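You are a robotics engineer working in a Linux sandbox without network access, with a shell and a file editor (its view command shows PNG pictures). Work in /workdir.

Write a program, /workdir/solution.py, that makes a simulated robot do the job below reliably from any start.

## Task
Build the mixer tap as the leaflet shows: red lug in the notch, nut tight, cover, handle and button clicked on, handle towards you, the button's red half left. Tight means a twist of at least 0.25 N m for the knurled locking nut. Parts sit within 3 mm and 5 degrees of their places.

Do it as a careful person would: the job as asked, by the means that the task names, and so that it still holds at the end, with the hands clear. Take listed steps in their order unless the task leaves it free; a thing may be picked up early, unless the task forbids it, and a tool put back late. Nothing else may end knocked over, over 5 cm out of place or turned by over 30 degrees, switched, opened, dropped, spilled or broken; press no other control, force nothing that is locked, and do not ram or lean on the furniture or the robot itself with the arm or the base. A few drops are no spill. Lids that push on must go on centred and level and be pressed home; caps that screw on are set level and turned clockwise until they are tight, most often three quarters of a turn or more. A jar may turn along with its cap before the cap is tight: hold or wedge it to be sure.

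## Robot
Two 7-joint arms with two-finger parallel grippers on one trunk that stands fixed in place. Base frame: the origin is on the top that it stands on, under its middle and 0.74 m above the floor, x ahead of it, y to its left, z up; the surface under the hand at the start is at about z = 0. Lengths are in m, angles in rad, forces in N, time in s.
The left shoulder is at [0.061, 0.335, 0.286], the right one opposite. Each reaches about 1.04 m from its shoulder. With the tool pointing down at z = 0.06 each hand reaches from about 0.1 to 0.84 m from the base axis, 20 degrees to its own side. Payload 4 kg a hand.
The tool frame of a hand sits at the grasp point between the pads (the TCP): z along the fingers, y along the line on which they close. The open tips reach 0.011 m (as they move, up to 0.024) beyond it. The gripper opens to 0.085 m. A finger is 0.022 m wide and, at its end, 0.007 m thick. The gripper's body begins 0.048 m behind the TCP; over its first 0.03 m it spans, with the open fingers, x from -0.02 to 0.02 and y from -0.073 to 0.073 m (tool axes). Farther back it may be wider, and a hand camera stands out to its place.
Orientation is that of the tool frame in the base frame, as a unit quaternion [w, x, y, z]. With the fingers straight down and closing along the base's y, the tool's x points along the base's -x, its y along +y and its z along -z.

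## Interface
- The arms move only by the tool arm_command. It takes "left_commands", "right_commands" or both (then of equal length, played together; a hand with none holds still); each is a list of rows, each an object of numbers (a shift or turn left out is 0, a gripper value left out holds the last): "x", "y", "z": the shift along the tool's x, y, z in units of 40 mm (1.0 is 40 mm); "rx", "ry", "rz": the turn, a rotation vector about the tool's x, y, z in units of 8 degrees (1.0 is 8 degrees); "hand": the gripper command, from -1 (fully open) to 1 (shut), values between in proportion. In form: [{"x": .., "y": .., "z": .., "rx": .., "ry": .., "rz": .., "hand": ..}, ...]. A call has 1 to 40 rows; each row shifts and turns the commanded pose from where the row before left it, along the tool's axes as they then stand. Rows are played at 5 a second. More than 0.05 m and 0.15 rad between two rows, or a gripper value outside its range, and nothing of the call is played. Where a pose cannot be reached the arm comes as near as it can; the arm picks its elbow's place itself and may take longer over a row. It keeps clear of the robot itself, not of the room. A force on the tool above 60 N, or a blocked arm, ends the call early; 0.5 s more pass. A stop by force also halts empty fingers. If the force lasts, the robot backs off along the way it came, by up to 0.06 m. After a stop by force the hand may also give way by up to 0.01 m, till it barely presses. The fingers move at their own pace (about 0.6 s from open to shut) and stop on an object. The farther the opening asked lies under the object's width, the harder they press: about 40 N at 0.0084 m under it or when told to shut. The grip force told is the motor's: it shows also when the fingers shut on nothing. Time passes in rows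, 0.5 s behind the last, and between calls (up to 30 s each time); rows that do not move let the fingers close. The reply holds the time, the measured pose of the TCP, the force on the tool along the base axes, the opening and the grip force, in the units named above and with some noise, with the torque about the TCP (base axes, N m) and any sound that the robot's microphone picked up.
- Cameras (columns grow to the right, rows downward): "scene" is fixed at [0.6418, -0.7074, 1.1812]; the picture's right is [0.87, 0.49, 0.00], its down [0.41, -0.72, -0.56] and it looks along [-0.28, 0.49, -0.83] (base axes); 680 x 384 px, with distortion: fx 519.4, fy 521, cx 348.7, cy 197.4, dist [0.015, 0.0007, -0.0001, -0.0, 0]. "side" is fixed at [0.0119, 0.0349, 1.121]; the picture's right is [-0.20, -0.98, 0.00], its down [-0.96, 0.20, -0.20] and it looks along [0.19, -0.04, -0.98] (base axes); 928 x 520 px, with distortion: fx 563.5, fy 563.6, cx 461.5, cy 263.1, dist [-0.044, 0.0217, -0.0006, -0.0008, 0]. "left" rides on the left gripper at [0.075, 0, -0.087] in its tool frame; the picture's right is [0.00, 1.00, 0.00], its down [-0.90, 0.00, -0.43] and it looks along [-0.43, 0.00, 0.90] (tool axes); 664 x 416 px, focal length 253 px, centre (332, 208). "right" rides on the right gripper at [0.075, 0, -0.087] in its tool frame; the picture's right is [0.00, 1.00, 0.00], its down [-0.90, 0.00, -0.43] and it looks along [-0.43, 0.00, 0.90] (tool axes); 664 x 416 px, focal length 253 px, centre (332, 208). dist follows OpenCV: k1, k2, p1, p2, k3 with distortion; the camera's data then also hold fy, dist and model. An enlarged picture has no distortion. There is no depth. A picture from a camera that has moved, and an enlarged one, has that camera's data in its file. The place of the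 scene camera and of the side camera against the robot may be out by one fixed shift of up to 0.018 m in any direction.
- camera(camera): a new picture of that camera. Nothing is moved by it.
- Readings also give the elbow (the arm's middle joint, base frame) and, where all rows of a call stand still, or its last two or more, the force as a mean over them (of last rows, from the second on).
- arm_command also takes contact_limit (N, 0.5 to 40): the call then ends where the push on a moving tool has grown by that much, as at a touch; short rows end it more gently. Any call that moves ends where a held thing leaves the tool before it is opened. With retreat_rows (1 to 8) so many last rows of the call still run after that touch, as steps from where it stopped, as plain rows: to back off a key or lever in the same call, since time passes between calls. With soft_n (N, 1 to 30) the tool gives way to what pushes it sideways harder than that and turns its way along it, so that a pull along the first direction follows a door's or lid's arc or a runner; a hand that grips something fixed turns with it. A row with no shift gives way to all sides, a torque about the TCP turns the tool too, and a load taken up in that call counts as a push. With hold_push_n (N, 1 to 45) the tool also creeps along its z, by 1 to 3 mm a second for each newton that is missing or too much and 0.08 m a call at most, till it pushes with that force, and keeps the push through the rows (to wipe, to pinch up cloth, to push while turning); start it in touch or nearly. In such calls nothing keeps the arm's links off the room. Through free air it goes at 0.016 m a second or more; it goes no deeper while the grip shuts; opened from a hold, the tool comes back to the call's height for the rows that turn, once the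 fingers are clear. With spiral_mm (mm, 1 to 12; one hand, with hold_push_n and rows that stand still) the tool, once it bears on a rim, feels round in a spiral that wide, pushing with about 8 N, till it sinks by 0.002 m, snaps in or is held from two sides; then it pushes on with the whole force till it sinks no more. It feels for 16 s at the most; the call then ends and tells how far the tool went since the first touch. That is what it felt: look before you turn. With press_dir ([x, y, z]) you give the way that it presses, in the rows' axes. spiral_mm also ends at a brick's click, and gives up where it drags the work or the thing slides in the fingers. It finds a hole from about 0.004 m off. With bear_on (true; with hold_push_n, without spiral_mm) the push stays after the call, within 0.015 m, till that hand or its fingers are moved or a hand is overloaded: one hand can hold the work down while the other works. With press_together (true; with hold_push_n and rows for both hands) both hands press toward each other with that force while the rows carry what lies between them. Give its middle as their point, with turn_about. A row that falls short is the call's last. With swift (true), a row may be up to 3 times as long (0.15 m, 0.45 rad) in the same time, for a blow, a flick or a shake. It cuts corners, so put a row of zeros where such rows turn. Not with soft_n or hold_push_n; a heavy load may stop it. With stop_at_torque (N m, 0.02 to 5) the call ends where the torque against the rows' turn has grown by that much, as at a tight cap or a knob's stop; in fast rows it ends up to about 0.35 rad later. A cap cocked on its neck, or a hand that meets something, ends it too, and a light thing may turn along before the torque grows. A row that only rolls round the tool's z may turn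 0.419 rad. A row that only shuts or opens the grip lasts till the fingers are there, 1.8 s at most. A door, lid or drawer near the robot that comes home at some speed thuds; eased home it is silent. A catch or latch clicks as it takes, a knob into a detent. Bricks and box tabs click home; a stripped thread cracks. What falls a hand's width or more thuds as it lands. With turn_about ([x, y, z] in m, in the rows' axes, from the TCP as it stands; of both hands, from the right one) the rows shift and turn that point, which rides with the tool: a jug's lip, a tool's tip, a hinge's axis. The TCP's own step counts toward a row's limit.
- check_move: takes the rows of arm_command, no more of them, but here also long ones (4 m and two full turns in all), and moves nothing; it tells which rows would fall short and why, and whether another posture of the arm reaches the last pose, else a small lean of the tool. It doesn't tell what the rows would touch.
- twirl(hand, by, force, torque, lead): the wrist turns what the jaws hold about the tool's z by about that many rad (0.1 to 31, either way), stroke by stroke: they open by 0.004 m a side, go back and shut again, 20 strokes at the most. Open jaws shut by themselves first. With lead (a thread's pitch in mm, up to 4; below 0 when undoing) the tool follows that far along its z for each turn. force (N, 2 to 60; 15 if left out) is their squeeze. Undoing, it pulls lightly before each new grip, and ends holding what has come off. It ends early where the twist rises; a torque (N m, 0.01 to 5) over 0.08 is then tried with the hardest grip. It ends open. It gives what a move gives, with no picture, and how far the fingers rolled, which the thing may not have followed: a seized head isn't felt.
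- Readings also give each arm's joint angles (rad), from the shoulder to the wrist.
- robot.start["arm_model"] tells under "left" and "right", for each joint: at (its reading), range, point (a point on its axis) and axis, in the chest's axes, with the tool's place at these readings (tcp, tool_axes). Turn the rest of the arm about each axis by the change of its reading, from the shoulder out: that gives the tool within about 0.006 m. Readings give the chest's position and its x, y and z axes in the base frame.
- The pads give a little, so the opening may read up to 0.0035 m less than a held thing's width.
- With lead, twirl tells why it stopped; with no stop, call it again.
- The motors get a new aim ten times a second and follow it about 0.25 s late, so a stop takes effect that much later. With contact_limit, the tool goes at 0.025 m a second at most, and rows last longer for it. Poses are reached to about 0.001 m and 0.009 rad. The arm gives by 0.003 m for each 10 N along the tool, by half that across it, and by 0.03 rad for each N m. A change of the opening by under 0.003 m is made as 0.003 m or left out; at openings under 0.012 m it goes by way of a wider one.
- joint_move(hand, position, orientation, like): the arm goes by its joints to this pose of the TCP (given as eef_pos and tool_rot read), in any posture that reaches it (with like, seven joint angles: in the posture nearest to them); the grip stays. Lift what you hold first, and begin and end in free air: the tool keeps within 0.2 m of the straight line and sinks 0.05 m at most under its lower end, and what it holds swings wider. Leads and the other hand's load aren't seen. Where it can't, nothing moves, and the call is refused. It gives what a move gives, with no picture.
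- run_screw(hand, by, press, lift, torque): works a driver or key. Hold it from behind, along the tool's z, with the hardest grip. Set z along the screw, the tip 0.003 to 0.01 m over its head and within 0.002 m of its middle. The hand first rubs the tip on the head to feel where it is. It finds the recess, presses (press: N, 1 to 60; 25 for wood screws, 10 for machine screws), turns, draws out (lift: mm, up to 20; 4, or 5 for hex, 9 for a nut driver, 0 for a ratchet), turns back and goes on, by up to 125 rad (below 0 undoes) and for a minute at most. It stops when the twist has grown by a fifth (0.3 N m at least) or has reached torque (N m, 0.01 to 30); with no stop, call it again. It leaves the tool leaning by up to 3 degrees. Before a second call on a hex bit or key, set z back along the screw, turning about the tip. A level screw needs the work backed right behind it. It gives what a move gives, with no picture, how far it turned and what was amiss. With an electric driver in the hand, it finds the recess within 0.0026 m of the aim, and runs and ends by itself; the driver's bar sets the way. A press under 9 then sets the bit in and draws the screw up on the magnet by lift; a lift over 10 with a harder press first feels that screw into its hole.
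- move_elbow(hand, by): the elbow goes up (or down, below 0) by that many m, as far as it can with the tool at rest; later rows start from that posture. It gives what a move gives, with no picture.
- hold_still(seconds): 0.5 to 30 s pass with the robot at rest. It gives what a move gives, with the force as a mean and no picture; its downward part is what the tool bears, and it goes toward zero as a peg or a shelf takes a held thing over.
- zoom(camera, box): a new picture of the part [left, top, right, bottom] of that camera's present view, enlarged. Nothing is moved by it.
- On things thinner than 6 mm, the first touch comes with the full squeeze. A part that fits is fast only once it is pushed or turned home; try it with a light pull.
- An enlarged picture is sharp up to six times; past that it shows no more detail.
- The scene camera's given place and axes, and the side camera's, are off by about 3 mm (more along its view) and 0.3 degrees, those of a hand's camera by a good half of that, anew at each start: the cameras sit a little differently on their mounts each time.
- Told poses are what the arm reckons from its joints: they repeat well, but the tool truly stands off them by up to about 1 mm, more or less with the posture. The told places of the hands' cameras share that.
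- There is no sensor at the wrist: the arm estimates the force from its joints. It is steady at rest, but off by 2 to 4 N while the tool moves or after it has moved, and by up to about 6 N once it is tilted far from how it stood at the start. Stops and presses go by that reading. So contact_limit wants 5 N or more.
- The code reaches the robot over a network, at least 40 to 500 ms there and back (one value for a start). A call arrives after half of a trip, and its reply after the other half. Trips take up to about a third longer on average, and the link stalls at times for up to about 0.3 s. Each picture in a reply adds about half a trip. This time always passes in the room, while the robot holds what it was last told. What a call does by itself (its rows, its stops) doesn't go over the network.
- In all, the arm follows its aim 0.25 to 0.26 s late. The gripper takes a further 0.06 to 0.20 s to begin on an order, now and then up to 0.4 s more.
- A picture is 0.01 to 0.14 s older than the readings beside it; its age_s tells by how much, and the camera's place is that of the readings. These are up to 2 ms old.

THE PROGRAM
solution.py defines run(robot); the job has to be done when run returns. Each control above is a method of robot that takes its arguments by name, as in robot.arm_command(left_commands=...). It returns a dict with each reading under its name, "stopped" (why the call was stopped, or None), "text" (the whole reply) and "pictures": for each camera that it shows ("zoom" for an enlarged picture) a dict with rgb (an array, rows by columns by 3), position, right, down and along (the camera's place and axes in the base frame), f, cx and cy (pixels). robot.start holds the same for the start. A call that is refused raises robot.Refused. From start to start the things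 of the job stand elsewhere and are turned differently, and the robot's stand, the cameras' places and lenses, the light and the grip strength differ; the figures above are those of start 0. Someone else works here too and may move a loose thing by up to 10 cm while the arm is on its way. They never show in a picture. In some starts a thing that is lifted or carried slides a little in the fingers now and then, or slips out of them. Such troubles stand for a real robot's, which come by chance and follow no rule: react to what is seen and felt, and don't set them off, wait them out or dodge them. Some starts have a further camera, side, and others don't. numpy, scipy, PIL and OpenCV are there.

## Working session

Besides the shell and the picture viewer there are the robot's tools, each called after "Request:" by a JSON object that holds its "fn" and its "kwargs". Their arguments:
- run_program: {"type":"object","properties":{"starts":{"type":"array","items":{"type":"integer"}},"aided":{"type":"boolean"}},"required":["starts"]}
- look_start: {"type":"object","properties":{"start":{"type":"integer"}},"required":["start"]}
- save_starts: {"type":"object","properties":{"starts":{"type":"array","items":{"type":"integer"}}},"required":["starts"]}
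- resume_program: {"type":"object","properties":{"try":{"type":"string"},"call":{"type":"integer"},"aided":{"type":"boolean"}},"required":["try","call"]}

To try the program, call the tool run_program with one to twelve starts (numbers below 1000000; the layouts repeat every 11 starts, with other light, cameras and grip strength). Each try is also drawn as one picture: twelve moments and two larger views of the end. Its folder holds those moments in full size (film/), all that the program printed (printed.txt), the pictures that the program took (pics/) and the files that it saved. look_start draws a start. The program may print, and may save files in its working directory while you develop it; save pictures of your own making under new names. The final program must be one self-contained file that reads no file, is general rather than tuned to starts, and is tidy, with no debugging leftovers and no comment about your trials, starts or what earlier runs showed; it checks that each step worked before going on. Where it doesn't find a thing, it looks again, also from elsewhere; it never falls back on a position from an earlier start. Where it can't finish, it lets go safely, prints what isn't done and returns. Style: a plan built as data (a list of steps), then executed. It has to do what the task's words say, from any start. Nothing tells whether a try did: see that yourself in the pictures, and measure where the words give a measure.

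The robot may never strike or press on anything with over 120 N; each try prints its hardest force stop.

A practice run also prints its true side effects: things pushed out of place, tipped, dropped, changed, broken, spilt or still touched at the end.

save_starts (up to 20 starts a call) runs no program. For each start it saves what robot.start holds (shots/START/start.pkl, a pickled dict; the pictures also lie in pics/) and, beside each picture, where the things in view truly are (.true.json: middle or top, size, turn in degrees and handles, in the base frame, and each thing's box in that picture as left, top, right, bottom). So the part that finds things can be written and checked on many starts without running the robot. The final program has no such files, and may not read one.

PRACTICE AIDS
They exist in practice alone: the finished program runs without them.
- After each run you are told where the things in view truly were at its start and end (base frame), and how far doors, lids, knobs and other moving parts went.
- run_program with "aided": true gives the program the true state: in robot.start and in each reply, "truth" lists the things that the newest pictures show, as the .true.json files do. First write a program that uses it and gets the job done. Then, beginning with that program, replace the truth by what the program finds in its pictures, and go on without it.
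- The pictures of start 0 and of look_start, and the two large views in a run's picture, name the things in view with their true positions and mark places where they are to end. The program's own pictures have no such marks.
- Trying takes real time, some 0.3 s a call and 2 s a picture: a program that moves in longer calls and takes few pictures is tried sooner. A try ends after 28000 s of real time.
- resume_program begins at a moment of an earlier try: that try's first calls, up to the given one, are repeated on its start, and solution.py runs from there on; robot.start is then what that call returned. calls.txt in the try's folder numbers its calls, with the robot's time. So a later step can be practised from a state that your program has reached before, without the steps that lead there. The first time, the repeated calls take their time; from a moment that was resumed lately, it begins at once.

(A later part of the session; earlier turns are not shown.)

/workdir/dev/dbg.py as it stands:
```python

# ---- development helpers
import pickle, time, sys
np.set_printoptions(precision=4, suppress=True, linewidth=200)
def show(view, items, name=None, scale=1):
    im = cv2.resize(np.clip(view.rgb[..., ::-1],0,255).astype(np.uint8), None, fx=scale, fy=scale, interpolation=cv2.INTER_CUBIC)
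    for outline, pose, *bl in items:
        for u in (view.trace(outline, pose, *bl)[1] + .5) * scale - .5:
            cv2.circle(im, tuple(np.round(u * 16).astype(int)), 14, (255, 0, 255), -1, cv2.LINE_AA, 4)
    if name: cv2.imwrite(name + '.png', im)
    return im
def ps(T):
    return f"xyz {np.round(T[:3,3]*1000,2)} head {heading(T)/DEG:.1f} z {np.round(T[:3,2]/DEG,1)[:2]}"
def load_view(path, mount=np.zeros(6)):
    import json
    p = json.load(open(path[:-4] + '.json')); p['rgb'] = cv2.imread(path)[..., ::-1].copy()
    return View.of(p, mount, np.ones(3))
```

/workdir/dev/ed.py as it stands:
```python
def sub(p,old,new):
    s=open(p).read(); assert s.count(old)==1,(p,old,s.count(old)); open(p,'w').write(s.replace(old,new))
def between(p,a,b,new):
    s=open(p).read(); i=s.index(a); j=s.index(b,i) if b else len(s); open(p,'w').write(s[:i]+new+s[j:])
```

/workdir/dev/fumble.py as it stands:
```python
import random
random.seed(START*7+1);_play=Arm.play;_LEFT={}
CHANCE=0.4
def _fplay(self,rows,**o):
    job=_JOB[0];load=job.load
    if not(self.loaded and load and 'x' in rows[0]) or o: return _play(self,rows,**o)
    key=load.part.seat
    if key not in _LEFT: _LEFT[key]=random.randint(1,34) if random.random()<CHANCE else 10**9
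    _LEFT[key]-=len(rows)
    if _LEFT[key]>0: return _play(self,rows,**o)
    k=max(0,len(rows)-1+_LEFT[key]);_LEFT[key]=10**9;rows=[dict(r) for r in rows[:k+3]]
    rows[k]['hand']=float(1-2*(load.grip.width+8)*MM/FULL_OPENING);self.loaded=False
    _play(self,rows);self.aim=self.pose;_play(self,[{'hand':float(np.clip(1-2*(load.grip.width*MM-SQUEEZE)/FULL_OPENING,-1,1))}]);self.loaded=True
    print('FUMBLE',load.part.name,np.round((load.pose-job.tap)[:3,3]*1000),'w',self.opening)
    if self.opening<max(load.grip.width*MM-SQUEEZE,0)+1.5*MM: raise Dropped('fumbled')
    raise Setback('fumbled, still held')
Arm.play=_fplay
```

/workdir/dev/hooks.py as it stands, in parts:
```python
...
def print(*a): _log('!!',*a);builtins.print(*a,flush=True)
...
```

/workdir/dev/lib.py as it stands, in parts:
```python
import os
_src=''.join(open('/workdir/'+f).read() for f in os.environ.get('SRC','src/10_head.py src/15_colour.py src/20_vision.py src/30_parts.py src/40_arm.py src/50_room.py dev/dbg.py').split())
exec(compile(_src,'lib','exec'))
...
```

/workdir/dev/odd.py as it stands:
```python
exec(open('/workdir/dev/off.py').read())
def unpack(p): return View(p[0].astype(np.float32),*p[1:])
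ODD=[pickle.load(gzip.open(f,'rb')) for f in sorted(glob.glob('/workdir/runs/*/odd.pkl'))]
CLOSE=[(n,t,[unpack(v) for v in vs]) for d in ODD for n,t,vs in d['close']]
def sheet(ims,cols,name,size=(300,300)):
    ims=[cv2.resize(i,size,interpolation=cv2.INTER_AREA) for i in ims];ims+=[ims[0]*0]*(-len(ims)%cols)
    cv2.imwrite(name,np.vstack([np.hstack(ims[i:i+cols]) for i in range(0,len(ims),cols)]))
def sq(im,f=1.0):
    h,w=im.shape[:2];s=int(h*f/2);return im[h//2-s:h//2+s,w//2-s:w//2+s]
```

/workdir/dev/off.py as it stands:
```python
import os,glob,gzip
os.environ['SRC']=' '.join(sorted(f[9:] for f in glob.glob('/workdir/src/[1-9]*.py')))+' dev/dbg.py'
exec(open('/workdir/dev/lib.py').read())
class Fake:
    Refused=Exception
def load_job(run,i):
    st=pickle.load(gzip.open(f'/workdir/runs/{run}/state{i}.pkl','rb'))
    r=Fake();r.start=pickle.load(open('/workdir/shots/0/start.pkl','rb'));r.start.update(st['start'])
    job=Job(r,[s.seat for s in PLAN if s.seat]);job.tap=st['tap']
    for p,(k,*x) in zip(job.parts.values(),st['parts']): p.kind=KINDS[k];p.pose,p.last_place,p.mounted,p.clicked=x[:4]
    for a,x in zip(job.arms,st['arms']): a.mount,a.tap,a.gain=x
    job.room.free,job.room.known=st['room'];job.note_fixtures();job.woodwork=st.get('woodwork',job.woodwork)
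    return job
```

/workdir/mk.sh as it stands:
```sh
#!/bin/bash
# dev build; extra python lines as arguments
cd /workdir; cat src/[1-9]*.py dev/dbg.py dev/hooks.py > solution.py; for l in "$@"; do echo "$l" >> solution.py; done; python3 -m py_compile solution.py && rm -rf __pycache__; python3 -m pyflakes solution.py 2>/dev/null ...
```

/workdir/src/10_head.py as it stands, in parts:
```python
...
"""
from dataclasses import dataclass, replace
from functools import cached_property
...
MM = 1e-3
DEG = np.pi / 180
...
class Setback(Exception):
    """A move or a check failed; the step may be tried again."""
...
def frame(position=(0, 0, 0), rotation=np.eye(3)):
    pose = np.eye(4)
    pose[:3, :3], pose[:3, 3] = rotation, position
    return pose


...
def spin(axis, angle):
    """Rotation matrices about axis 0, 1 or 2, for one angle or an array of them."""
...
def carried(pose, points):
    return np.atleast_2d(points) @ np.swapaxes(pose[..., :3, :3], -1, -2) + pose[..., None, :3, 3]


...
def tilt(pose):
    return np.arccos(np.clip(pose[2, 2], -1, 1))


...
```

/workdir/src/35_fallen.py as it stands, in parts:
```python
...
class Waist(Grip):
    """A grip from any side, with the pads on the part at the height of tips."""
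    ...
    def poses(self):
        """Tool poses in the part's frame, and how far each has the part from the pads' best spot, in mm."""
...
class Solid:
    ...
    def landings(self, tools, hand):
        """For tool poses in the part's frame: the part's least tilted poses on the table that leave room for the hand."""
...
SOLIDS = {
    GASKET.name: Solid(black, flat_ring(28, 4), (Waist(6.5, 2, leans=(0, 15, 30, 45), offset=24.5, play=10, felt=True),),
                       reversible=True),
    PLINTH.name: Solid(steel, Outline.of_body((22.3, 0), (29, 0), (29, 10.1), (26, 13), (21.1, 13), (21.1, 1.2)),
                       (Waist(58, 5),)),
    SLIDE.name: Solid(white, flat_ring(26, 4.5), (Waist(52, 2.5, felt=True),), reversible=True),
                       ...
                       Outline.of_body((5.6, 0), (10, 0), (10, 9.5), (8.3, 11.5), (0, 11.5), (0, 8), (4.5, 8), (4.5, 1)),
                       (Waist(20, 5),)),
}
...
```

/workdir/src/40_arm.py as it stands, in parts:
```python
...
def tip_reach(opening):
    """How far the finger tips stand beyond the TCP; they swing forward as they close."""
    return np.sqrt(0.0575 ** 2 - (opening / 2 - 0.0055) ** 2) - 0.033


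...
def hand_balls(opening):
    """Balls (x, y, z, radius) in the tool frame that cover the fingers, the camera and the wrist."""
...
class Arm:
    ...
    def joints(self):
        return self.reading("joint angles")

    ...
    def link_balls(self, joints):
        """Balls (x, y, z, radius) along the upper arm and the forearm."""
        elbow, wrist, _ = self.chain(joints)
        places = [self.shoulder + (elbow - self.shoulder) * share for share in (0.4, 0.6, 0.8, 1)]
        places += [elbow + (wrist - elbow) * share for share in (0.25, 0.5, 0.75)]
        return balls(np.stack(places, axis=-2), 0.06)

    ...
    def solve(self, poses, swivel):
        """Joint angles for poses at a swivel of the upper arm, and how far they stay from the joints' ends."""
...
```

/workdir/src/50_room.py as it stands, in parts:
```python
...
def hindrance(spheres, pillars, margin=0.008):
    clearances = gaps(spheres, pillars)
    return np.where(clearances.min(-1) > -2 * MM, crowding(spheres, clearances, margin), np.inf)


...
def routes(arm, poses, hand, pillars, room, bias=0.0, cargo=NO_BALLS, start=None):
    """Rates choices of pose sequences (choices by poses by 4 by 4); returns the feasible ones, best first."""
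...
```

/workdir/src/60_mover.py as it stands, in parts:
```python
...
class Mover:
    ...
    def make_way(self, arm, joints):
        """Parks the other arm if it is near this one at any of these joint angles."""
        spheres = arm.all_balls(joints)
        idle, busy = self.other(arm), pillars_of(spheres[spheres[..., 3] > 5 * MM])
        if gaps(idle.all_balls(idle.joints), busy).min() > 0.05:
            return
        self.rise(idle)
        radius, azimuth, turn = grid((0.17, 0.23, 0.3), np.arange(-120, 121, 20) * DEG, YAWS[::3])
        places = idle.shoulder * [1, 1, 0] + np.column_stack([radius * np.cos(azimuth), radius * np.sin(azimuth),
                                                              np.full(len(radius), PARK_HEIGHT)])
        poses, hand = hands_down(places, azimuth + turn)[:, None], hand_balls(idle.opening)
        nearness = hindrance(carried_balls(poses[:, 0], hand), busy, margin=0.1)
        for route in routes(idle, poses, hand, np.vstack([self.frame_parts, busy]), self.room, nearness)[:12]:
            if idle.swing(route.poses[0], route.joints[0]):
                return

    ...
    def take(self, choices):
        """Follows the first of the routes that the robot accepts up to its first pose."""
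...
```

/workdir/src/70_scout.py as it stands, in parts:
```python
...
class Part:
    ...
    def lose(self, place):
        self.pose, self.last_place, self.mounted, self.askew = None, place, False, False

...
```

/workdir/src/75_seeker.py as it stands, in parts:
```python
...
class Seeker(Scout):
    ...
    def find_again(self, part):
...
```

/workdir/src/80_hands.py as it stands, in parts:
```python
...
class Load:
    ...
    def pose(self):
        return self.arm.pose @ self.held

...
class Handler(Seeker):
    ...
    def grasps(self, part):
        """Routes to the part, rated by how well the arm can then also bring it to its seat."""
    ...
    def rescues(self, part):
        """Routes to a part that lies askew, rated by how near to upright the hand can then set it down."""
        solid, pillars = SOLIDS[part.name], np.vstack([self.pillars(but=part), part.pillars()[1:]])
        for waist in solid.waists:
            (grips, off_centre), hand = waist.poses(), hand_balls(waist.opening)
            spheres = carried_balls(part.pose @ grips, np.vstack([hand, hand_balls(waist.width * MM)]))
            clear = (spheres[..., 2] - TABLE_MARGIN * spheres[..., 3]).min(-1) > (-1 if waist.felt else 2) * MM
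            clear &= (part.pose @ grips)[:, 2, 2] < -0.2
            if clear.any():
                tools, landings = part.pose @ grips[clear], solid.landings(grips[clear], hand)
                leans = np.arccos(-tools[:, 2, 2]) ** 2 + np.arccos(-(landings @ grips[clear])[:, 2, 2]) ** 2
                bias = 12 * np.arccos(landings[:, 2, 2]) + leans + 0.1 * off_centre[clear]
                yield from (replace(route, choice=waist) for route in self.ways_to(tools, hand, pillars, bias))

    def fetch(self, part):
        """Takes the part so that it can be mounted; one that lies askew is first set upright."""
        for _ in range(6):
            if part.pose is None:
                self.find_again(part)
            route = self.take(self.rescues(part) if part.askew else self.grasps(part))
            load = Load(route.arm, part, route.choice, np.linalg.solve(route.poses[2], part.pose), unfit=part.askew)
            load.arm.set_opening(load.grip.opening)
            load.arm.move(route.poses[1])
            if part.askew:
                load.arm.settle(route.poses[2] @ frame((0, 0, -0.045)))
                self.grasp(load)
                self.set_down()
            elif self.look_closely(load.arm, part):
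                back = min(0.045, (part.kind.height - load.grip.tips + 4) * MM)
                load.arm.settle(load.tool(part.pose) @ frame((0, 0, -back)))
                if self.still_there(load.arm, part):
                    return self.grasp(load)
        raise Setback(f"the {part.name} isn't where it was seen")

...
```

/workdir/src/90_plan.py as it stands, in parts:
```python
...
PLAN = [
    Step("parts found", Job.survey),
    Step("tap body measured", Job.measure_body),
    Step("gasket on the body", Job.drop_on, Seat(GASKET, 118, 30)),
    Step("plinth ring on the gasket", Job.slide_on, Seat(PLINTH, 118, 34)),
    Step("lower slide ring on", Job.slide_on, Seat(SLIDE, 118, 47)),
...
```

```bash
cd /workdir; sed -n '/=== 13/,$p' runs/054_start2/log.txt | cut -c1-190 | head -70; echo; sed -n '/=== 2 /,/=== 3/p' runs/054_start1/log.txt | cut -c1-190 | head -40
```

```text
=== 13 button clicked on, red half left (call 586, t 1247, real 1113)
   #588 t1251 r joint0  p[ 400.  -305.5  289.6] F[1.4 0.9 1.7] w56.0 
  take right cost 0.26 yaw -118 lean 0 swivel -0.00
   #590 t1252 r arm_c1 [0.15] p[ 399.8 -305.9  289.7] F[1.2 0.7 1.6] w36.0 
   #591 t1254 r arm_c6  p[ 398.9 -305.3   95.3] F[ 0.8 -0.6 -0.8] w36.0 
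    f106_lying_button q 1.05 xyz [ 400.25 -307.24   -0.1 ] head -17.0 z [-0. -0.] | d [ 0.7 -1.8 -0.1] 3.7deg
   #593 t1255 r arm_c3  p[ 400.1 -307.4   39.8] F[1.8 1.5 1.6] w36.0 
    f107_still_button q 0.90 d [ 0.2 -0.4 -0.2]
   #595 t1257 r arm_c4 {'contact_limit': 6} p[ 399.6 -307.3   25.2] F[0.6 0.4 1.7] w36.0 
   #596 t1258 r arm_c1 [0.81] p[ 400.2 -307.3   25.5] F[ 0.4 -0.5  0.8] w20.0 
   #597 t1260 r arm_c5  p[ 399.8 -306.7   60.9] F[ 2.  -0.9 -0.3] w20.0 
   #598 t1261 l arm_c4  p[254.6   0.7 289.4] F[-0.5 -1.1 -4.5] w85.2 
   #599 t1264 l joint0  p[ 89.4 162.6 369.9] F[ 0.  -2.2 -3. ] w85.2 
   #601 t1267 r arm_c12 [0.34] p[ 302.8 -102.1  175. ] F[1.6 0.5 1.2] w28.0 heard: thud
   #602 t1268 r arm_c1 [0.81] p[ 303.  -102.3  174.7] F[2.4 0.7 1.4] w7.6 
!! FUMBLE button [  48. -103.  149.] w 0.0076
!! button clicked on, red half left: fumbled
   #603 t1270 r arm_c1 [0.15] p[ 303.  -102.3  174.7] F[2.3 0.7 1.4] w35.6 
   #604 t1271 r arm_c5  p[ 303.9 -102.4  290.3] F[1.2 1.9 0.9] w35.6 
   #606 t1274 r joint0  p[ 302.4 -102.3  360.6] F[0.9 0.3 0. ] w35.6 
  take right cost 0.04 yaw -19 lean 0 swivel -0.00
   #608 t1275 r arm_c1 [-1.0] p[ 302.5 -102.2  360.1] F[ 0.8  0.3 -0.1] w85.2 
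  odd spots [[223.0, -73.0], [349.0, -167.0]]
   #617 t1283 r joint0  p[223.2 -72.4 290. ] F[1.5 0.8 0.9] w85.2 
  take right cost -1.08 yaw -175 lean 0 swivel -0.00
   #619 t1284 r arm_c3  p[223.6 -72.3 189.7] F[ 1.9 -0.5  1.2] w85.2 
   #621 t1287 r arm_c13  p[223.3 -72.6 190. ] F[1.9 0.5 1.7] w85.2 
   #623 t1291 r arm_c13  p[223.2 -72.5 190.6] F[ 1.2 -0.3  1.7] w85.2 
    f108_tumbled_button q 0.36 spot [223. -73.   0.] xyz [209. -74.  19.] tilt 86 33s
  examine False 
   #625 t1322 r arm_c4  p[223.6 -72.9 290.1] F[2.5 0.7 0.4] w85.2 
   #627 t1333 r joint0  p[ 349.7 -167.5  290.1] F[1.7 1.1 1.2] w85.2 
  take right cost -1.64 yaw 170 lean 0 swivel -0.00
   #629 t1335 r arm_c6  p[ 349.  -167.8   99.3] F[0.6 0.  1.2] w85.2 
   #631 t1338 r arm_c13  p[ 349.3 -167.4   99.3] F[1.5 1.6 1.6] w85.2 
   #633 t1342 r arm_c13  p[ 349.5 -167.8  100.1] F[-0.9  0.2  0.9] w85.2 
    f109_tumbled_button q 0.72 spot [ 349. -167.    0.] xyz [ 348. -169.   10.] tilt 179 34s
    f110_lying_button q 0.00 xyz [ 352.91 -169.98   -0.01] head 173.0 z [ 0. -0.] | d [ 4.9 -1.3 -0. ] 158.8deg
    f111_lying_button q 0.01 xyz [ 347.93 -168.93    0.11] head -136.1 z [0. 0.] | d [-0.  -0.3  0.1] 108.0deg
    f112_lying_button q 0.00 xyz [ 348.15 -168.85    0.08] head 5.1 z [-0. -0.] | d [ 0.2 -0.2  0.1] 33.2deg
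  examine True askew
!! button clicked on, red half left: no way there is clear
!! button clicked on, red half left: no way there is clear
!! button clicked on, red half left: no way there is clear
!! button clicked on, red half left: no way there is clear
!! button clicked on, red half left: no way there is clear
!! button clicked on, red half left: no way there is clear
!! button clicked on, red half left: no way there is clear
!! button clicked on, red half left: no way there is clear
!! button clicked on, red half left: no way there is clear
=== 14 hands clear (call 634, t 1342, real 1233)
   #635 t1374 r arm_c8  p[ 349.5 -167.3  289.1] F[2.5 0.4 0.5] w85.2 
!! Not done: button clicked on, red half left

=== 2 gasket on the body (call 29, t 43, real 21)
   #30 t45 r arm_c2  p[206.2 -47.2 290. ] F[ 1.6  0.6 -0.5] w85.1 
   #31 t48 l joint0  p[-25.1 183.  369.7] F[0.6 0.9 0.2] w85.1 
   #33 t55 r joint0  p[197.9 308.5 289.5] F[ 1.9 -0.7 -0.5] w85.1 
    CHECK right hand would fall short: row 4 (row 4: the arm would meet the other arm; short by 0.073 m and 0.0 rad; no clear posture reaches the last pose from here; it does with the tool t
   #37 t58 r joint0  p[200.2 301.8 290.1] F[ 2.6 -1.1 -0.2] w85.1 
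    CHECK right hand would fall short: row 4 (row 4: the arm would meet the other arm; short by 0.026 m and 0.0 rad; another posture of the arm reaches the last pose)
   #40 t75 l joint0  p[341.9 432.3 370.4] F[-0.7  0.8  1.4] w85.1 
   #42 t79 r joint0  p[182.1 294.8 290.1] F[ 0.9 -1.1 -1.1] w85.1 
    CHECK right hand would fall short: row 2, 3, 4 (row 2: the arm would meet the other arm; short by 0.18 m and 0.0 rad; no clear posture reaches the last pose from here; it does with the t
   #44 t81 l joint0  p[341.9 432.2 370.4] F[-0.5  0.6  1.3] w85.1 
!! gasket on the body: no way there is clear
   #46 t83 l joint0  p[341.9 432.2 370.4] F[-0.6  0.6  1.4] w85.1 
   #48 t86 r joint0  p[198.4 308.6 290.3] F[ 1.7  0.3 -0.6] w85.1 
  take right cost 2.26 yaw 109 lean 24 swivel -0.00
   #50 t88 r arm_c1 [0.61] p[198.3 308.7 290.1] F[ 1.7  0.4 -0.6] w16.3 
   #51 t90 r arm_c6  p[197.8 308.2 104.5] F[ 2.2 -0.5  0.8] w16.3 
    f011_lying_gasket q 0.00 xyz [168.3  331.46   0.03] head -86.1 z [0. 0.] | d [3.7 0.3 0.1] 0.0deg
    f012_lying_gasket q 0.77 xyz [168.09 330.89  13.94] head -83.1 z [0. 0.] | d [ 3.5 -0.2 -0. ] 3.0deg
   #53 t93 r arm_c4  p[193.4 333.4  47.3] F[ 1.3 -0.5  0. ] w16.3 
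   #54 t94 r arm_c1  p[193.2 334.1  48.9] F[ 0.9 -0.6 -0.8] w16.3 
   #55 t95 r arm_c1  p[193.8 333.   47.3] F[ 1.7 -1.2  0.1] w16.3 
    f013_still_gasket q 0.71 d [-0.  0. -0.]
   #57 t98 r arm_c6 {'contact_limit': 6} p[192.5 337.5  40.3] F[ 2.8 -1.6  3.8] w16.7 
   #58 t99 r arm_c1 [1.0] p[192.  337.2  40.2] F[ 3.8 -0.6  3.6] w6.1 
   #59 t101 r arm_c5  p[192.3 337.1  72.2] F[ 1.6 -1.3 -0.2] w6.1 
   #61 t106 r arm_c17  p[219.5 -30.7 162. ] F[ 1.3  0.5 -0.4] w6.1 
  carried, tcp z 0.161 yaw 150 lean 24
   #62 t107 r arm_c1  p[219.4 -30.4 161.7] F[ 1.3  0.5 -0.5] w6.1 
    f014_gripped_gasket q 0.52 xyz [210.06 -52.83 135.39] head -43.8 z [-0.4  2.7] | d [ 5.6 -2.8 -0. ] 3.1deg
   #64 t110 r arm_c1  p[215.3 -29.1 150.6] F[ 3.2 -0.6 -0.1] w6.1 
    f015_gripped_gasket q 0.52 xyz [204.69 -50.   123.19] head -45.0 z [0.3 0.4] | d [-0.5  0.  -0.1] 0.6deg
   #66 t113 r arm_c1 [0.66] p[215.4 -29.8 150.7] F[ 1.8 -0.5 -1.2] w14.8 
   #67 t114 r arm_c1 [1.0] p[215.5 -29.6 151.2] F[ 2.2 -0.1 -2. ] w0.0 
!! FUMBLE gasket [  0.   0. 123.] w 0.0
!! gasket on the body: fumbled
   #68 t116 r arm_c1 [0.61] p[215.4 -29.5 151.2] F[ 2.2  0.  -1.9] w16.7 
   #69 t117 r arm_c1  p[215.4 -29.6 168.5] F[2.3 1.  0.4] w16.7 
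   #70 t119 r arm_c1 [-1.0] p[215.1 -29.5 168.2] F[2.3 1.  0.4] w84.7 
    f016_seated_gasket q 0.81 xyz [205.23 -50.18  30.91] head 179.8 z [ 0.  -0.1] | d [-0.2 -0.4  0.6] 0.2deg
```

```bash
cd /workdir && cat > dev/res1.py <<'E'
exec(open('/workdir/dev/odd.py').read())
job=load_job('054_start2',13)
def trial(i,P):
    part=job.parts[PLAN[i].seat];old=part.pose,part.mounted;part.mounted=False;part.pose=P;part.askew=True
    t0=time.time();rs=sorted(job.rescues(part),key=lambda r:r.cost)
    s=f"{part.name:12s} tilt {tilt(P)/DEG:4.0f}: {len(rs)} routes {time.time()-t0:.0f}s"
    for r in rs[:1]:
        held=np.linalg.solve(r.poses[2],P);L=SOLIDS[part.name].landings(np.linalg.inv(held)[None],hand_balls(r.choice.opening))[0]
        s+=f" cost {r.cost:.1f} {r.arm.name} lean {np.arccos(-r.poses[2][2,2])/DEG:.0f} -> tilt {tilt(L)/DEG:.0f} lean {np.arccos(-(L@np.linalg.inv(held))[2,2])/DEG:.0f} z {L[2,3]*1000:.0f} held at {np.round(carried(held,[0,0,r.choice.tips*MM])[0]*1000-[0,0,tip_reach(r.choice.width*MM)*1000],1)}"
    print(s);part.pose,part.mounted=old
for i in (13,9,11,3,8,12,4,2):
    k=PLAN[i].seat.kind
    for tl in (180,90):
        R=frame(rotation=spin(2,0.7)@spin(1 if not k.limb else 0,tl*DEG));low=carried(R,SOLIDS[k.name].corners)[:,2].min()
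        trial(i,frame((0.348,-0.169,-low-0.001))@R)
E
python3 dev/res1.py
```

```text
button       tilt  180: 0 routes 0s
button       tilt   90: 48 routes 0s cost 3.7 left lean 15 -> tilt 6 lean 69 z 6 held at [ 0.  -0.  -3.5]
nut          tilt  180: 48 routes 2s cost 17.1 right lean 70 -> tilt 60 lean 50 z 26 held at [-7.   0.  -3.5]
nut          tilt   90: 48 routes 1s cost 2.4 left lean 25 -> tilt 0 lean 70 z 5 held at [-0.  0. -8.]
dome cover   tilt  180: 48 routes 7s cost 15.4 right lean 40 -> tilt 60 lean 80 z 27 held at [-0.  0. -8.]
dome cover   tilt   90: 48 routes 2s cost 2.4 left lean 25 -> tilt 0 lean 70 z 4 held at [-0. -0. -8.]
plinth ring  tilt  180: 48 routes 1s cost 16.7 right lean 40 -> tilt 63 lean 77 z 28 held at [ 7.   0.  -3.5]
plinth ring  tilt   90: 48 routes 2s cost 2.9 left lean 25 -> tilt 3 lean 67 z 6 held at [ 0.  0. -8.]
cartridge    tilt  180: 48 routes 1s cost 12.7 left lean 55 -> tilt 45 lean 80 z 14 held at [ 0. -0. -8.]
cartridge    tilt   90: 96 routes 1s cost 3.1 left lean 15 -> tilt 0 lean 75 z -0 held at [ 0. -0. -8.]
handle       tilt  180: 48 routes 5s cost 14.4 left lean 45 -> tilt 54 lean 81 z 27 held at [ 0. -0. -8.]
handle       tilt   90: 48 routes 1s cost 3.8 right lean 38 -> tilt 0 lean 55 z 5 held at [ 7.   0.  -3.5]
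slide ring   tilt  180: 0 routes 0s
slide ring   tilt   90: 48 routes 1s cost 3.3 left lean 25 -> tilt 0 lean 70 z 1 held at [-7.   0.  -3.5]
gasket       tilt  180: 0 routes 0s
gasket       tilt   90: 24 routes 0s cost 6.4 left lean 47 -> tilt 0 lean 45 z 3 held at [  7.  -24.5  -3.5]
```

```bash
cd /workdir && python3 - <<'E'
exec(open('dev/ed.py').read())
sub('src/35_fallen.py','(Waist(20, 5),)','(Waist(20, 4.5, felt=True),)')
sub('src/80_hands.py','(-1 if waist.felt else 2) * MM','(-3 if waist.felt else 2) * MM')
sub('src/80_hands.py','''    def fetch(self, part):''','''    def approach(self, part):
        """Goes to above the part; where no usual grip gets at it, it counts as askew."""
        if part.pose is None:
            self.find_again(part)
        if not part.askew:
            with suppress(Setback):
                return self.take(self.grasps(part))
        with suppress(Setback):
            part.askew = True
            return self.take(self.rescues(part))
        part.lose(part.pose[:3, 3])
        raise Setback(f"no hand gets at the {part.name}")

    def fetch(self, part):''')
sub('src/80_hands.py','''            if part.pose is None:
                self.find_again(part)
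            route = self.take(self.rescues(part) if part.askew else self.grasps(part))
''','''            route = self.approach(part)
''')
sub('src/10_head.py','from dataclasses','from contextlib import suppress\nfrom dataclasses')
sub('src/60_mover.py','''        for route in routes(idle, poses, hand, np.vstack([self.frame_parts, busy]), self.room, nearness)[:12]:
''','''        places = routes(idle, poses, hand, np.vstack([self.frame_parts, busy]), self.room, nearness)[:60]
        for route in sorted(places, key=lambda each: each.cost + 3 * hindrance(idle.link_balls(each.joints[0]), busy, 0.12)):
''')
E
python3 dev/res1.py | head -3; for s in 3 6; do grep -v "^   #" runs/054_start$s/log.txt | cut -c1-160 | awk '/FUMBLE (handle|gasket|slide)/{p=1} /^===/{p=0} p' | head -70; done
```

```text
button       tilt  180: 48 routes 3s cost 17.4 right lean 70 -> tilt 66 lean 44 z 12 held at [-7.  -0.  -3.5]
button       tilt   90: 48 routes 0s cost 3.8 left lean 15 -> tilt 3 lean 72 z 2 held at [-7.  -0.  -3.5]
nut          tilt  180: 48 routes 1s cost 17.1 right lean 70 -> tilt 60 lean 50 z 26 held at [-7.   0.  -3.5]
!! FUMBLE handle [ 10. -24. 168.] w 0.028
!! handle clicked on, towards the robot: fumbled
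  take right cost 0.08 yaw -25 lean 0 swivel -0.00
  odd spots [[236.0, -143.0], [199.0, -143.0]]
  take left cost -0.83 yaw 50 lean 0 swivel 0.00
    f060_tumbled_handle q 0.25 spot [ 236. -143.    0.] xyz [ 217. -154.   26.] tilt 165 48s
  examine False 
  take left cost -1.01 yaw 35 lean 0 swivel 0.00
    f061_tumbled_handle q 0.23 spot [ 199. -143.    0.] xyz [ 223. -153.   25.] tilt 74 54s
  examine False 
  take left cost -1.68 yaw 80 lean 0 swivel 0.00
    f062_tumbled_handle q 0.00 spot [ 255. -100.  117.]  68s
  examine False 
  take right cost 0.16 yaw 155 lean 0 swivel -0.00
  odd spots [[267.0, -152.0], [207.0, -141.0]]
  take right cost -0.83 yaw 170 lean 0 swivel -0.00
    f063_tumbled_handle q 0.40 spot [ 267. -152.    0.] xyz [ 271. -152.   49.] tilt 86 52s
    f064_lying_handle q 0.00 xyz [ 274.27 -157.17   -0.  ] head 87.0 z [-0.  0.] | d [ 2.9 -4.9 -0. ] 102.2deg
    f065_lying_handle q 0.07 xyz [ 266.53 -154.76    0.02] head 92.9 z [-0.  0.] | d [-4.9 -2.5  0. ] 96.3deg
    f066_lying_handle q 0.09 xyz [ 273.97 -154.43   -0.01] head 158.6 z [ 0. -0.] | d [ 2.6 -2.2 -0. ] 30.6deg
  examine True askew
  take right cost 8.11 yaw 101 lean 17 swivel -0.00
  set down at tilt 15 from 86
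  carried, tcp z 0.115 yaw 135 lean 75
  take right cost 0.24 yaw -52 lean 0 swivel -0.00
  odd spots [[199.0, -285.0], [222.0, -176.0]]
  take left cost -1.15 yaw 80 lean 0 swivel 0.00
    f067_tumbled_handle q 0.59 spot [ 218. -280.    0.] xyz [ 219. -278.   -1.] tilt 0 46s
    f068_lying_handle q 0.79 xyz [ 219.64 -278.41   -0.11] head -169.3 z [-0.  0.] | d [ 0.2 -0.2 -0.1] 0.2deg
    f069_lying_handle q 0.80 xyz [ 220.   -278.39   -0.04] head -169.8 z [-0.  0.] | d [ 0.6 -0.2 -0. ] 0.2deg
    f070_lying_handle q 0.56 xyz [ 219.66 -277.76    0.11] head -170.0 z [-0.  0.] | d [0.2 0.4 0.1] 0.4deg
  examine True 
  take left cost 0.61 yaw 25 lean 0 swivel 0.00
    f071_lying_handle q 0.84 xyz [ 219.67 -278.16   -0.08] head -169.8 z [-0.  0.] | d [-0.3  0.2 -0. ] 0.0deg
    f072_still_handle q 0.66 d [-0.2  0.  -0.4]
  carried, tcp z 0.195 yaw 15 lean 0
    f073_gripped_handle q 0.72 xyz [254.47 -98.47 167.4 ] head 179.5 z [-2.6 -0.6] | d [-1.3  0.5 -2.1] 2.8deg
    f074_gripped_handle q 0.75 xyz [256.75 -98.35 157.62] head -178.1 z [0.3 0.4] | d [0.3 0.2 0.4] 1.8deg
  lower to 133.5 -> 143.3
!! handle clicked on, towards the robot: the handle doesn't go on
  carried, tcp z 0.197 yaw 14 lean 2
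    f075_gripped_handle q 0.77 xyz [255.84 -99.19 168.96] head -179.6 z [-0.5 -0.1] | d [-0.3  0.1 -0.1] 0.7deg
  lower to 133.5 -> 147.3
!! handle clicked on, towards the robot: the handle doesn't go on
  set down at tilt 0 from 1
  carried, tcp z 0.119 yaw 14 lean 3
  take left cost 0.13 yaw -0 lean 0 swivel 0.00
    f076_lying_handle q 0.59 xyz [316.05  82.05  -0.03] head 179.3 z [-0. -0.] | d [ 1.6  0.7 -0. ] 0.7deg
    f077_still_handle q 0.62 d [0.1 0.2 0.1]
  carried, tcp z 0.196 yaw 0 lean 0
    f078_gripped_handle q 0.75 xyz [254.27 -97.56 168.42] head -178.0 z [-2.2 -0.1] | d [-1.1  1.2 -1.6] 2.7deg
    f079_gripped_handle q 0.80 xyz [255.87 -97.64 157.65] head -179.8 z [-0.1 -0. ] | d [-0.3  0.6  0.3] 0.1deg
  lower to 133.5 -> 143.4
    f080_seated_handle q 0.60 xyz [255.28 -98.84 133.73] head -179.6 z [0.  0.3] | d [-0.5 -0.2 -2.1] 0.4deg
  inspect handle -2.1 mm 0.2 deg
  take left cost 0.02 yaw 0 lean 0 swivel 0.00
    f081_seated_handle q 0.57 xyz [256.13 -98.82 134.15] head -179.8 z [-0.1  0.2] | d [ 0.3 -0.2 -1.7] 0.2deg
  inspect handle -1.7 mm -0.0 deg
!! FUMBLE gasket [-60. 151. 100.] w 0.0
!! gasket on the body: fumbled
  take left cost 0.09 yaw 27 lean 0 swivel 0.00
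  odd spots [[187.0, 138.0], [216.0, 20.0]]
  take right cost -1.26 yaw -130 lean 0 swivel -0.00
    f014_tumbled_gasket q 0.78 spot [183. 138.   0.] xyz [181. 139.  10.] tilt 22 31s
    f015_lying_gasket q 0.22 xyz [179.9  137.82  -0.17] head -59.3 z [-0. -0.] | d [-1.  -1.1 -0.2] 0.0deg
    f016_lying_gasket q 0.14 xyz [179.64 138.41  -0.07] head -59.3 z [ 0. -0.] | d [-1.2 -0.5 -0.1] 0.0deg
    f017_lying_gasket q 0.21 xyz [183.95 140.81  -0.12] head -59.3 z [0. 0.] | d [ 3.1  1.9 -0.1] 0.0deg
    f018_lying_gasket q 0.11 xyz [183.48 138.74  13.86] head -116.3 z [-0. -0.] | d [ 2.6 -0.2 -0.1] 57.0deg
    f019_lying_gasket q 0.00 xyz [182.96 137.71  14.04] head -80.3 z [0. 0.] | d [ 2.1 -1.2  0. ] 21.0deg
    f020_lying_gasket q 0.02 xyz [182.76 137.56  14.03] head 69.7 z [ 0. -0.] | d [ 1.9 -1.3  0. ] 129.0deg
  examine True askew
  take left cost 1.12 yaw 4 lean 22 swivel 0.00
!! gasket on the body: the fingers met something on their way to the gasket
  take left cost 0.06 yaw 38 lean 0 swivel 0.00
  odd spots [[184.0, 139.0], [130.0, -248.0]]
  take right cost -1.26 yaw -130 lean 0 swivel -0.00
    f021_tumbled_gasket q 0.80 spot [183. 137.  -0.] xyz [181. 139.  10.] tilt 22 17s
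    f022_lying_gasket q 0.23 xyz [179.86 137.64  -0.13] head -59.4 z [-0. -0.] | d [-1.  -1.2 -0.1] 0.0deg
    f023_lying_gasket q 0.13 xyz [179.71 138.6    0.02] head -59.4 z [ 0. -0.] | d [-1.2 -0.2  0. ] 0.0deg
    f024_lying_gasket q 0.22 xyz [183.8  140.68  -0.04] head -59.4 z [ 0. -0.] | d [ 2.9  1.8 -0. ] 0.0deg
    f025_lying_gasket q 0.11 xyz [183.32 138.46  13.86] head 66.7 z [-0. -0.] | d [ 2.4 -0.4 -0.1] 126.0deg
    f026_lying_gasket q 0.00 xyz [183.15 137.78  14.02] head -80.4 z [-0. -0.] | d [ 2.3 -1.1  0. ] 21.0deg
    f027_lying_gasket q 0.03 xyz [182.84 137.94  14.09] head 69.7 z [ 0. -0.] | d [ 2.  -0.9  0.1] 129.0deg
  examine True askew
  take left cost 1.10 yaw 4 lean 22 swivel 0.00
  set down at tilt 0 from 22
  carried, tcp z 0.110 yaw 15 lean 0
  take left cost 0.06 yaw 23 lean 0 swivel 0.00
  odd spots [[337.0, 141.0], [308.0, 12.0]]
  take left cost -1.70 yaw 110 lean 0 swivel 0.00
    f028_tumbled_gasket q 0.85 spot [335. 139.  -0.] xyz [335. 138.  -1.] tilt 0 15s
    f029_lying_gasket q 0.86 xyz [335.26 138.04  -0.28] head -59.0 z [-0.  0.] | d [-0.  -0.2 -0.3] 0.0deg
    f030_lying_gasket q 0.90 xyz [335.55 138.27  -0.18] head -59.0 z [-0. -0.] | d [ 0.3  0.1 -0.2] 0.0deg
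    f031_lying_gasket q 0.82 xyz [335.25 138.31  -0.3 ] head -59.0 z [ 0. -0.] | d [-0.   0.1 -0.3] 0.0deg
    f032_lying_gasket q 0.00 xyz [335.88 134.79  13.95] head 58.0 z [-0.  0.] | d [ 0.6 -3.4 -0.1] 117.0deg
    f033_lying_gasket q 0.00 xyz [339.07 137.98  13.96] head -140.0 z [-0. -0.] | d [ 3.8 -0.2 -0. ] 81.0deg
    f034_lying_gasket q 0.00 xyz [335.5  141.93  13.93] head -101.0 z [-0. -0.] | d [ 0.2  3.7 -0.1] 42.0deg
  examine True 
  take left cost 1.47 yaw 46 lean 24 swivel 0.00
    f035_lying_gasket q 0.85 xyz [335.63 137.88  -0.18] head -59.0 z [-0.  0.] | d [ 0.1 -0.4  0. ] 0.0deg
    f036_lying_gasket q 0.00 xyz [336.65 134.97  13.59] head 133.0 z [0. 0.] | d [ 1.1 -3.3 -0.2] 168.0deg
    f037_still_gasket q 0.74 d [0.1 0.1 0. ]
  carried, tcp z 0.162 yaw -15 lean 24
    f038_gripped_gasket q 0.53 xyz [259.52 -49.93 135.69] head -120.4 z [1.8 1.4] | d [0.6 0.  0.1] 2.2deg
  lower to 115.0 -> 118.3
    f039_seated_gasket q 0.85 xyz [258.04 -50.09  30.14] head -179.9 z [-0.   0.1] | d [ 0.7 -0.2 -0. ] 0.1deg
  inspect gasket -0.0 mm -0.0 deg
!! FUMBLE slide ring [-141.   60.  142.] w 0.0409
!! lower slide ring on: fumbled
  take right cost 0.06 yaw 5 lean 0 swivel -0.00
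  odd spots [[62.0, 56.0]]
  take right cost -1.21 yaw 140 lean 0 swivel -0.00
    f047_tumbled_slide q 0.71 spot [53. 50. -0.] xyz [53. 50. -0.] tilt 1 22s
    f048_lying_slide q 0.70 xyz [52.84 50.04 -0.08] head 0.1 z [-0. -0.] | d [ 0.2 -0.1 -0.1] 0.0deg
    f049_lying_slide q 0.54 xyz [52.73 50.38  0.17] head 0.1 z [0. 0.] | d [0.1 0.2 0.2] 0.0deg
    f050_lying_slide q 0.56 xyz [52.44 50.71 -0.1 ] head 0.1 z [ 0. -0.] | d [-0.2  0.6 -0.1] 0.0deg
    f051_lying_slide q 0.00 xyz [54.03 47.98 13.96] head -176.9 z [-0. -0.] | d [ 1.4 -2.2 -0. ] 177.0deg
    f052_lying_slide q 0.00 xyz [54.68 54.28 13.98] head -92.9 z [0. 0.] | d [ 2.   4.1 -0. ] 93.0deg
    f053_lying_slide q 0.00 xyz [51.13 55.51 14.06] head -89.9 z [-0.  0.] | d [-1.5  5.4  0.1] 90.0deg
  examine True 
  take right cost 2.63 yaw 30 lean 24 swivel -0.00
    f054_lying_slide q 0.69 xyz [52.39 49.83 -0.14] head 0.1 z [-0. -0.] | d [-0.4 -0.2 -0.1] 0.0deg
    f055_lying_slide q 0.00 xyz [65.13 56.18 14.17] head -119.9 z [0. 0.] | d [12.3  6.1  0.2] 120.0deg
    f056_still_slide q 0.84 d [ 0.1  0.1 -0.3]
!! lower slide ring on: the part slipped out of the fingers
  take right cost 0.03 yaw 43 lean 0 swivel -0.00
  odd spots [[59.0, 76.0], [-41.0, 50.0]]
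  take right cost -1.40 yaw 170 lean 0 swivel -0.00
```

```bash
cd /workdir && grep -h -A2 "lower to 133.5" runs/04[56]_start*/log.txt runs/054*/log.txt | cut -c1-330 | grep -v "^--" | grep "lower to\|spiral" ; sed -n '/f074_gripped/,/f081/p' runs/054_start3/log.txt | cut -c1-300 | grep -v "^  take" | head -50
```

```text
  lower to 133.5 -> 136.1
  lower to 133.5 -> 136.9
  lower to 133.5 -> 135.6
  lower to 133.5 -> 136.9
  lower to 133.5 -> 136.8
  lower to 133.5 -> 136.8
  lower to 133.5 -> 148.9
   #371 t760 l arm_c2 {'hold_push_n': 7, 'spiral_mm': 4, 'press_dir': [0.27803055524729026, 0.0032552805829911685, 0.9605667147560387]} p[197.2 -53.5 166.5] F[-1.4  0.4  2.8] w39.6 the left tool went since the first touch: [0.0, 0.0007, -0.0122] stopped in row 2 (left hand): it sank and bears again, or is held from two sides; th
  lower to 133.5 -> 136.4
  lower to 133.5 -> 137.0
  lower to 133.5 -> 136.5
  lower to 133.5 -> 143.3
   #435 t977 l arm_c2 {'hold_push_n': 7, 'spiral_mm': 4, 'press_dir': [0.03845080300091141, -0.0012785587301650811, 0.9992596764786212]} p[256.5 -98.6 171.5] F[ 0.2 -1.5  0.7] w40.0 the left tool went since the first touch: [-0.0014, 0.0009, -0.0001] stopped in row 2 (left hand): it sank and bears again, or is held from two side
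  lower to 133.5 -> 147.3
   #442 t995 l arm_c2 {'hold_push_n': 7, 'spiral_mm': 4, 'press_dir': [0.05208261449204049, 0.0024283083951661868, 0.9986398272580618]} p[256.6 -98.8 171.1] F[ 0.1  0.6 -0.5] w40.0 the left tool went since the first touch: [-0.0022, 0.0011, -0.0046] stopped in row 2 (left hand): it sank and bears again, or is held from two sides
  lower to 133.5 -> 143.4
   #471 t1047 l arm_c2 {'hold_push_n': 7, 'spiral_mm': 4, 'press_dir': [0.03596196096540943, -0.002394931860390266, 0.9993502897707622]} p[ 255.4 -100.1  164.2] F[1.5 1.4 1.9] w39.7 the left tool went since the first touch: [-0.002, 0.0003, -0.0073] stopped in row 2 (left hand): it sank and bears again, or is held from two sides
  lower to 133.5 -> 136.7
  lower to 133.5 -> 137.0
  lower to 133.5 -> 134.5
    f074_gripped_handle q 0.75 xyz [256.75 -98.35 157.62] head -178.1 z [0.3 0.4] | d [0.3 0.2 0.4] 1.8deg
   #433 t968 l arm_c1  p[257.8 -99.7 185.5] F[ 1.2  1.  -0.9] w40.0 
   #434 t971 l arm_c12 {'contact_limit': 7} p[257.8 -99.2 171.7] F[-0.6  0.5  0.1] w40.0 stopped in row 10 (left hand): TOUCH
  lower to 133.5 -> 143.3
   #435 t977 l arm_c2 {'hold_push_n': 7, 'spiral_mm': 4, 'press_dir': [0.03845080300091141, -0.0012785587301650811, 0.9992596764786212]} p[256.5 -98.6 171.5] F[ 0.2 -1.5  0.7] w40.0 the left tool went since the first touch: [-0.0014, 0.0009, -0.0001] stopped in row 2 (left hand): it sank and bears a
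!! handle clicked on, towards the robot: the handle doesn't go on
   #437 t982 l arm_c16  p[258.2 -99.8 196.9] F[ 0.8  0.2 -0.5] w40.0 
  carried, tcp z 0.197 yaw 14 lean 2
   #438 t982 l arm_c1  p[258.2 -99.8 197. ] F[ 0.8  0.2 -0.6] w40.0 
    f075_gripped_handle q 0.77 xyz [255.84 -99.19 168.96] head -179.6 z [-0.5 -0.1] | d [-0.3  0.1 -0.1] 0.7deg
   #440 t984 l arm_c1  p[258.9 -99.1 185.5] F[ 0.7 -0.4 -1.2] w40.0 
   #441 t986 l arm_c12 {'contact_limit': 7} p[258.7 -99.6 175.7] F[0.8 1.3 1.4] w40.0 stopped in row 8 (left hand): TOUCH
  lower to 133.5 -> 147.3
   #442 t995 l arm_c2 {'hold_push_n': 7, 'spiral_mm': 4, 'press_dir': [0.05208261449204049, 0.0024283083951661868, 0.9986398272580618]} p[256.6 -98.8 171.1] F[ 0.1  0.6 -0.5] w40.0 the left tool went since the first touch: [-0.0022, 0.0011, -0.0046] stopped in row 2 (left hand): it sank and bears ag
!! handle clicked on, towards the robot: the handle doesn't go on
  set down at tilt 0 from 1
   #444 t1000 l arm_c16  p[316.9  81.1 118.8] F[ 0.3 -0.4 -1. ] w40.0 
  carried, tcp z 0.119 yaw 14 lean 3
   #445 t1002 l arm_c3  p[316.9  80.9  52.6] F[ 0.   2.  -1.8] w40.0 
   #446 t1005 l arm_c14 {'contact_limit': 6} p[316.8  81.2  26.3] F[ 0.  -0.7 -0.4] w40.0 stopped in row 14 (left hand): TOUCH
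   #447 t1006 l arm_c1 [-0.32] p[316.8  81.2  26.3] F[ 0.2 -0.7 -0.7] w56.0 
   #448 t1008 l arm_c5  p[318.7  81.3  76.5] F[ 0.9  1.7 -1.4] w56.0 
   #449 t1011 l arm_c9  p[319.9  82.4 290.3] F[ 0.4  0.3 -1.6] w56.0 
   #451 t1013 l joint0  p[313.9  81.5 289.8] F[ 2.7  1.8 -0.6] w56.0 
   #453 t1014 l arm_c1 [-0.32] p[314.   81.6 289.7] F[ 2.7  1.7 -0.7] w56.0 
   #454 t1016 l arm_c6  p[314.6  81.7  96.2] F[ 0.8 -0.5 -0.9] w56.0 
    f076_lying_handle q 0.59 xyz [316.05  82.05  -0.03] head 179.3 z [-0. -0.] | d [ 1.6  0.7 -0. ] 0.7deg
   #456 t1017 l arm_c3  p[315.6  82.2  54.4] F[-0.8  0.7  0.7] w56.0 
    f077_still_handle q 0.62 d [0.1 0.2 0.1]
   #458 t1020 l arm_c8 {'contact_limit': 6} p[315.7  82.2  26.3] F[ 1.1  1.1 -0.7] w56.0 
   #459 t1021 l arm_c1 [0.34] p[315.6  82.3  26.5] F[ 1.2  0.8 -0.6] w39.7 
   #460 t1022 l arm_c5  p[315.9  82.1  61.2] F[ 2.1  0.4 -1.5] w39.7 
   #462 t1027 l arm_c17  p[255.2 -98.8 195.4] F[ 0.1  2.  -1.3] w39.7 
  carried, tcp z 0.196 yaw 0 lean 0
   #463 t1028 l arm_c1  p[254.9 -98.5 196.6] F[ 0.2  1.5 -1.9] w39.7 
    f078_gripped_handle q 0.75 xyz [254.27 -97.56 168.42] head -178.0 z [-2.2 -0.1] | d [-1.1  1.2 -1.6] 2.7deg
   #465 t1030 l arm_c1  p[ 256.8 -100.2  186.1] F[ 0.1  1.3 -1.3] w39.7 
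   #466 t1030 l arm_c1  p[257.8 -99.2 185.5] F[-0.2  1.  -1.2] w39.7 
    f079_gripped_handle q 0.80 xyz [255.87 -97.64 157.65] head -179.8 z [-0.1 -0. ] | d [-0.3  0.6  0.3] 0.1deg
   #468 t1032 l arm_c1  p[ 257.6 -101.   185. ] F[ 0.2  1.8 -1.1] w39.7 
   #469 t1033 l arm_c1  p[ 257.6 -100.8  185. ] F[ 0.3  1.8 -1.1] w39.7 
   #470 t1036 l arm_c12 {'contact_limit': 7} p[ 257.6 -100.2  171.6] F[0.1 1.2 1.5] w39.7 stopped in row 10 (left hand): TOUCH
  lower to 133.5 -> 143.4
   #471 t1047 l arm_c2 {'hold_push_n': 7, 'spiral_mm': 4, 'press_dir': [0.03596196096540943, -0.002394931860390266, 0.9993502897707622]} p[ 255.4 -100.1  164.2] F[1.5 1.4 1.9] w39.7 the left tool went since the first touch: [-0.002, 0.0003, -0.0073] stopped in row 2 (left hand): it sank and bears ag
   #472 t1048 l arm_c1 [-0.32] p[255.3 -99.9 162.9] F[-0.5  0.7 -0.4] w56.3 
   #473 t1049 l arm_c2  p[255.4 -99.6 213.2] F[ 0.5  2.  -3.1] w56.3 
    f080_seated_handle q 0.60 xyz [255.28 -98.84 133.73] head -179.6 z [0.  0.3] | d [-0.5 -0.2 -2.1] 0.4deg
  inspect handle -2.1 mm 0.2 deg
   #475 t1051 l arm_c4  p[255.1 -99.2 289.6] F[-0.5  1.7 -2.1] w56.3 
   #477 t1052 l joint0  p[256.  -98.6 290. ] F[-0.4 -0.4 -1.2] w56.3 
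```

```bash
cd /workdir && sed -i 's/^CHANCE=0.4/CHANCE=0.5/' dev/fumble.py && ./mk.sh "$(cat dev/fumble.py)"
```

```text
(no output)
```

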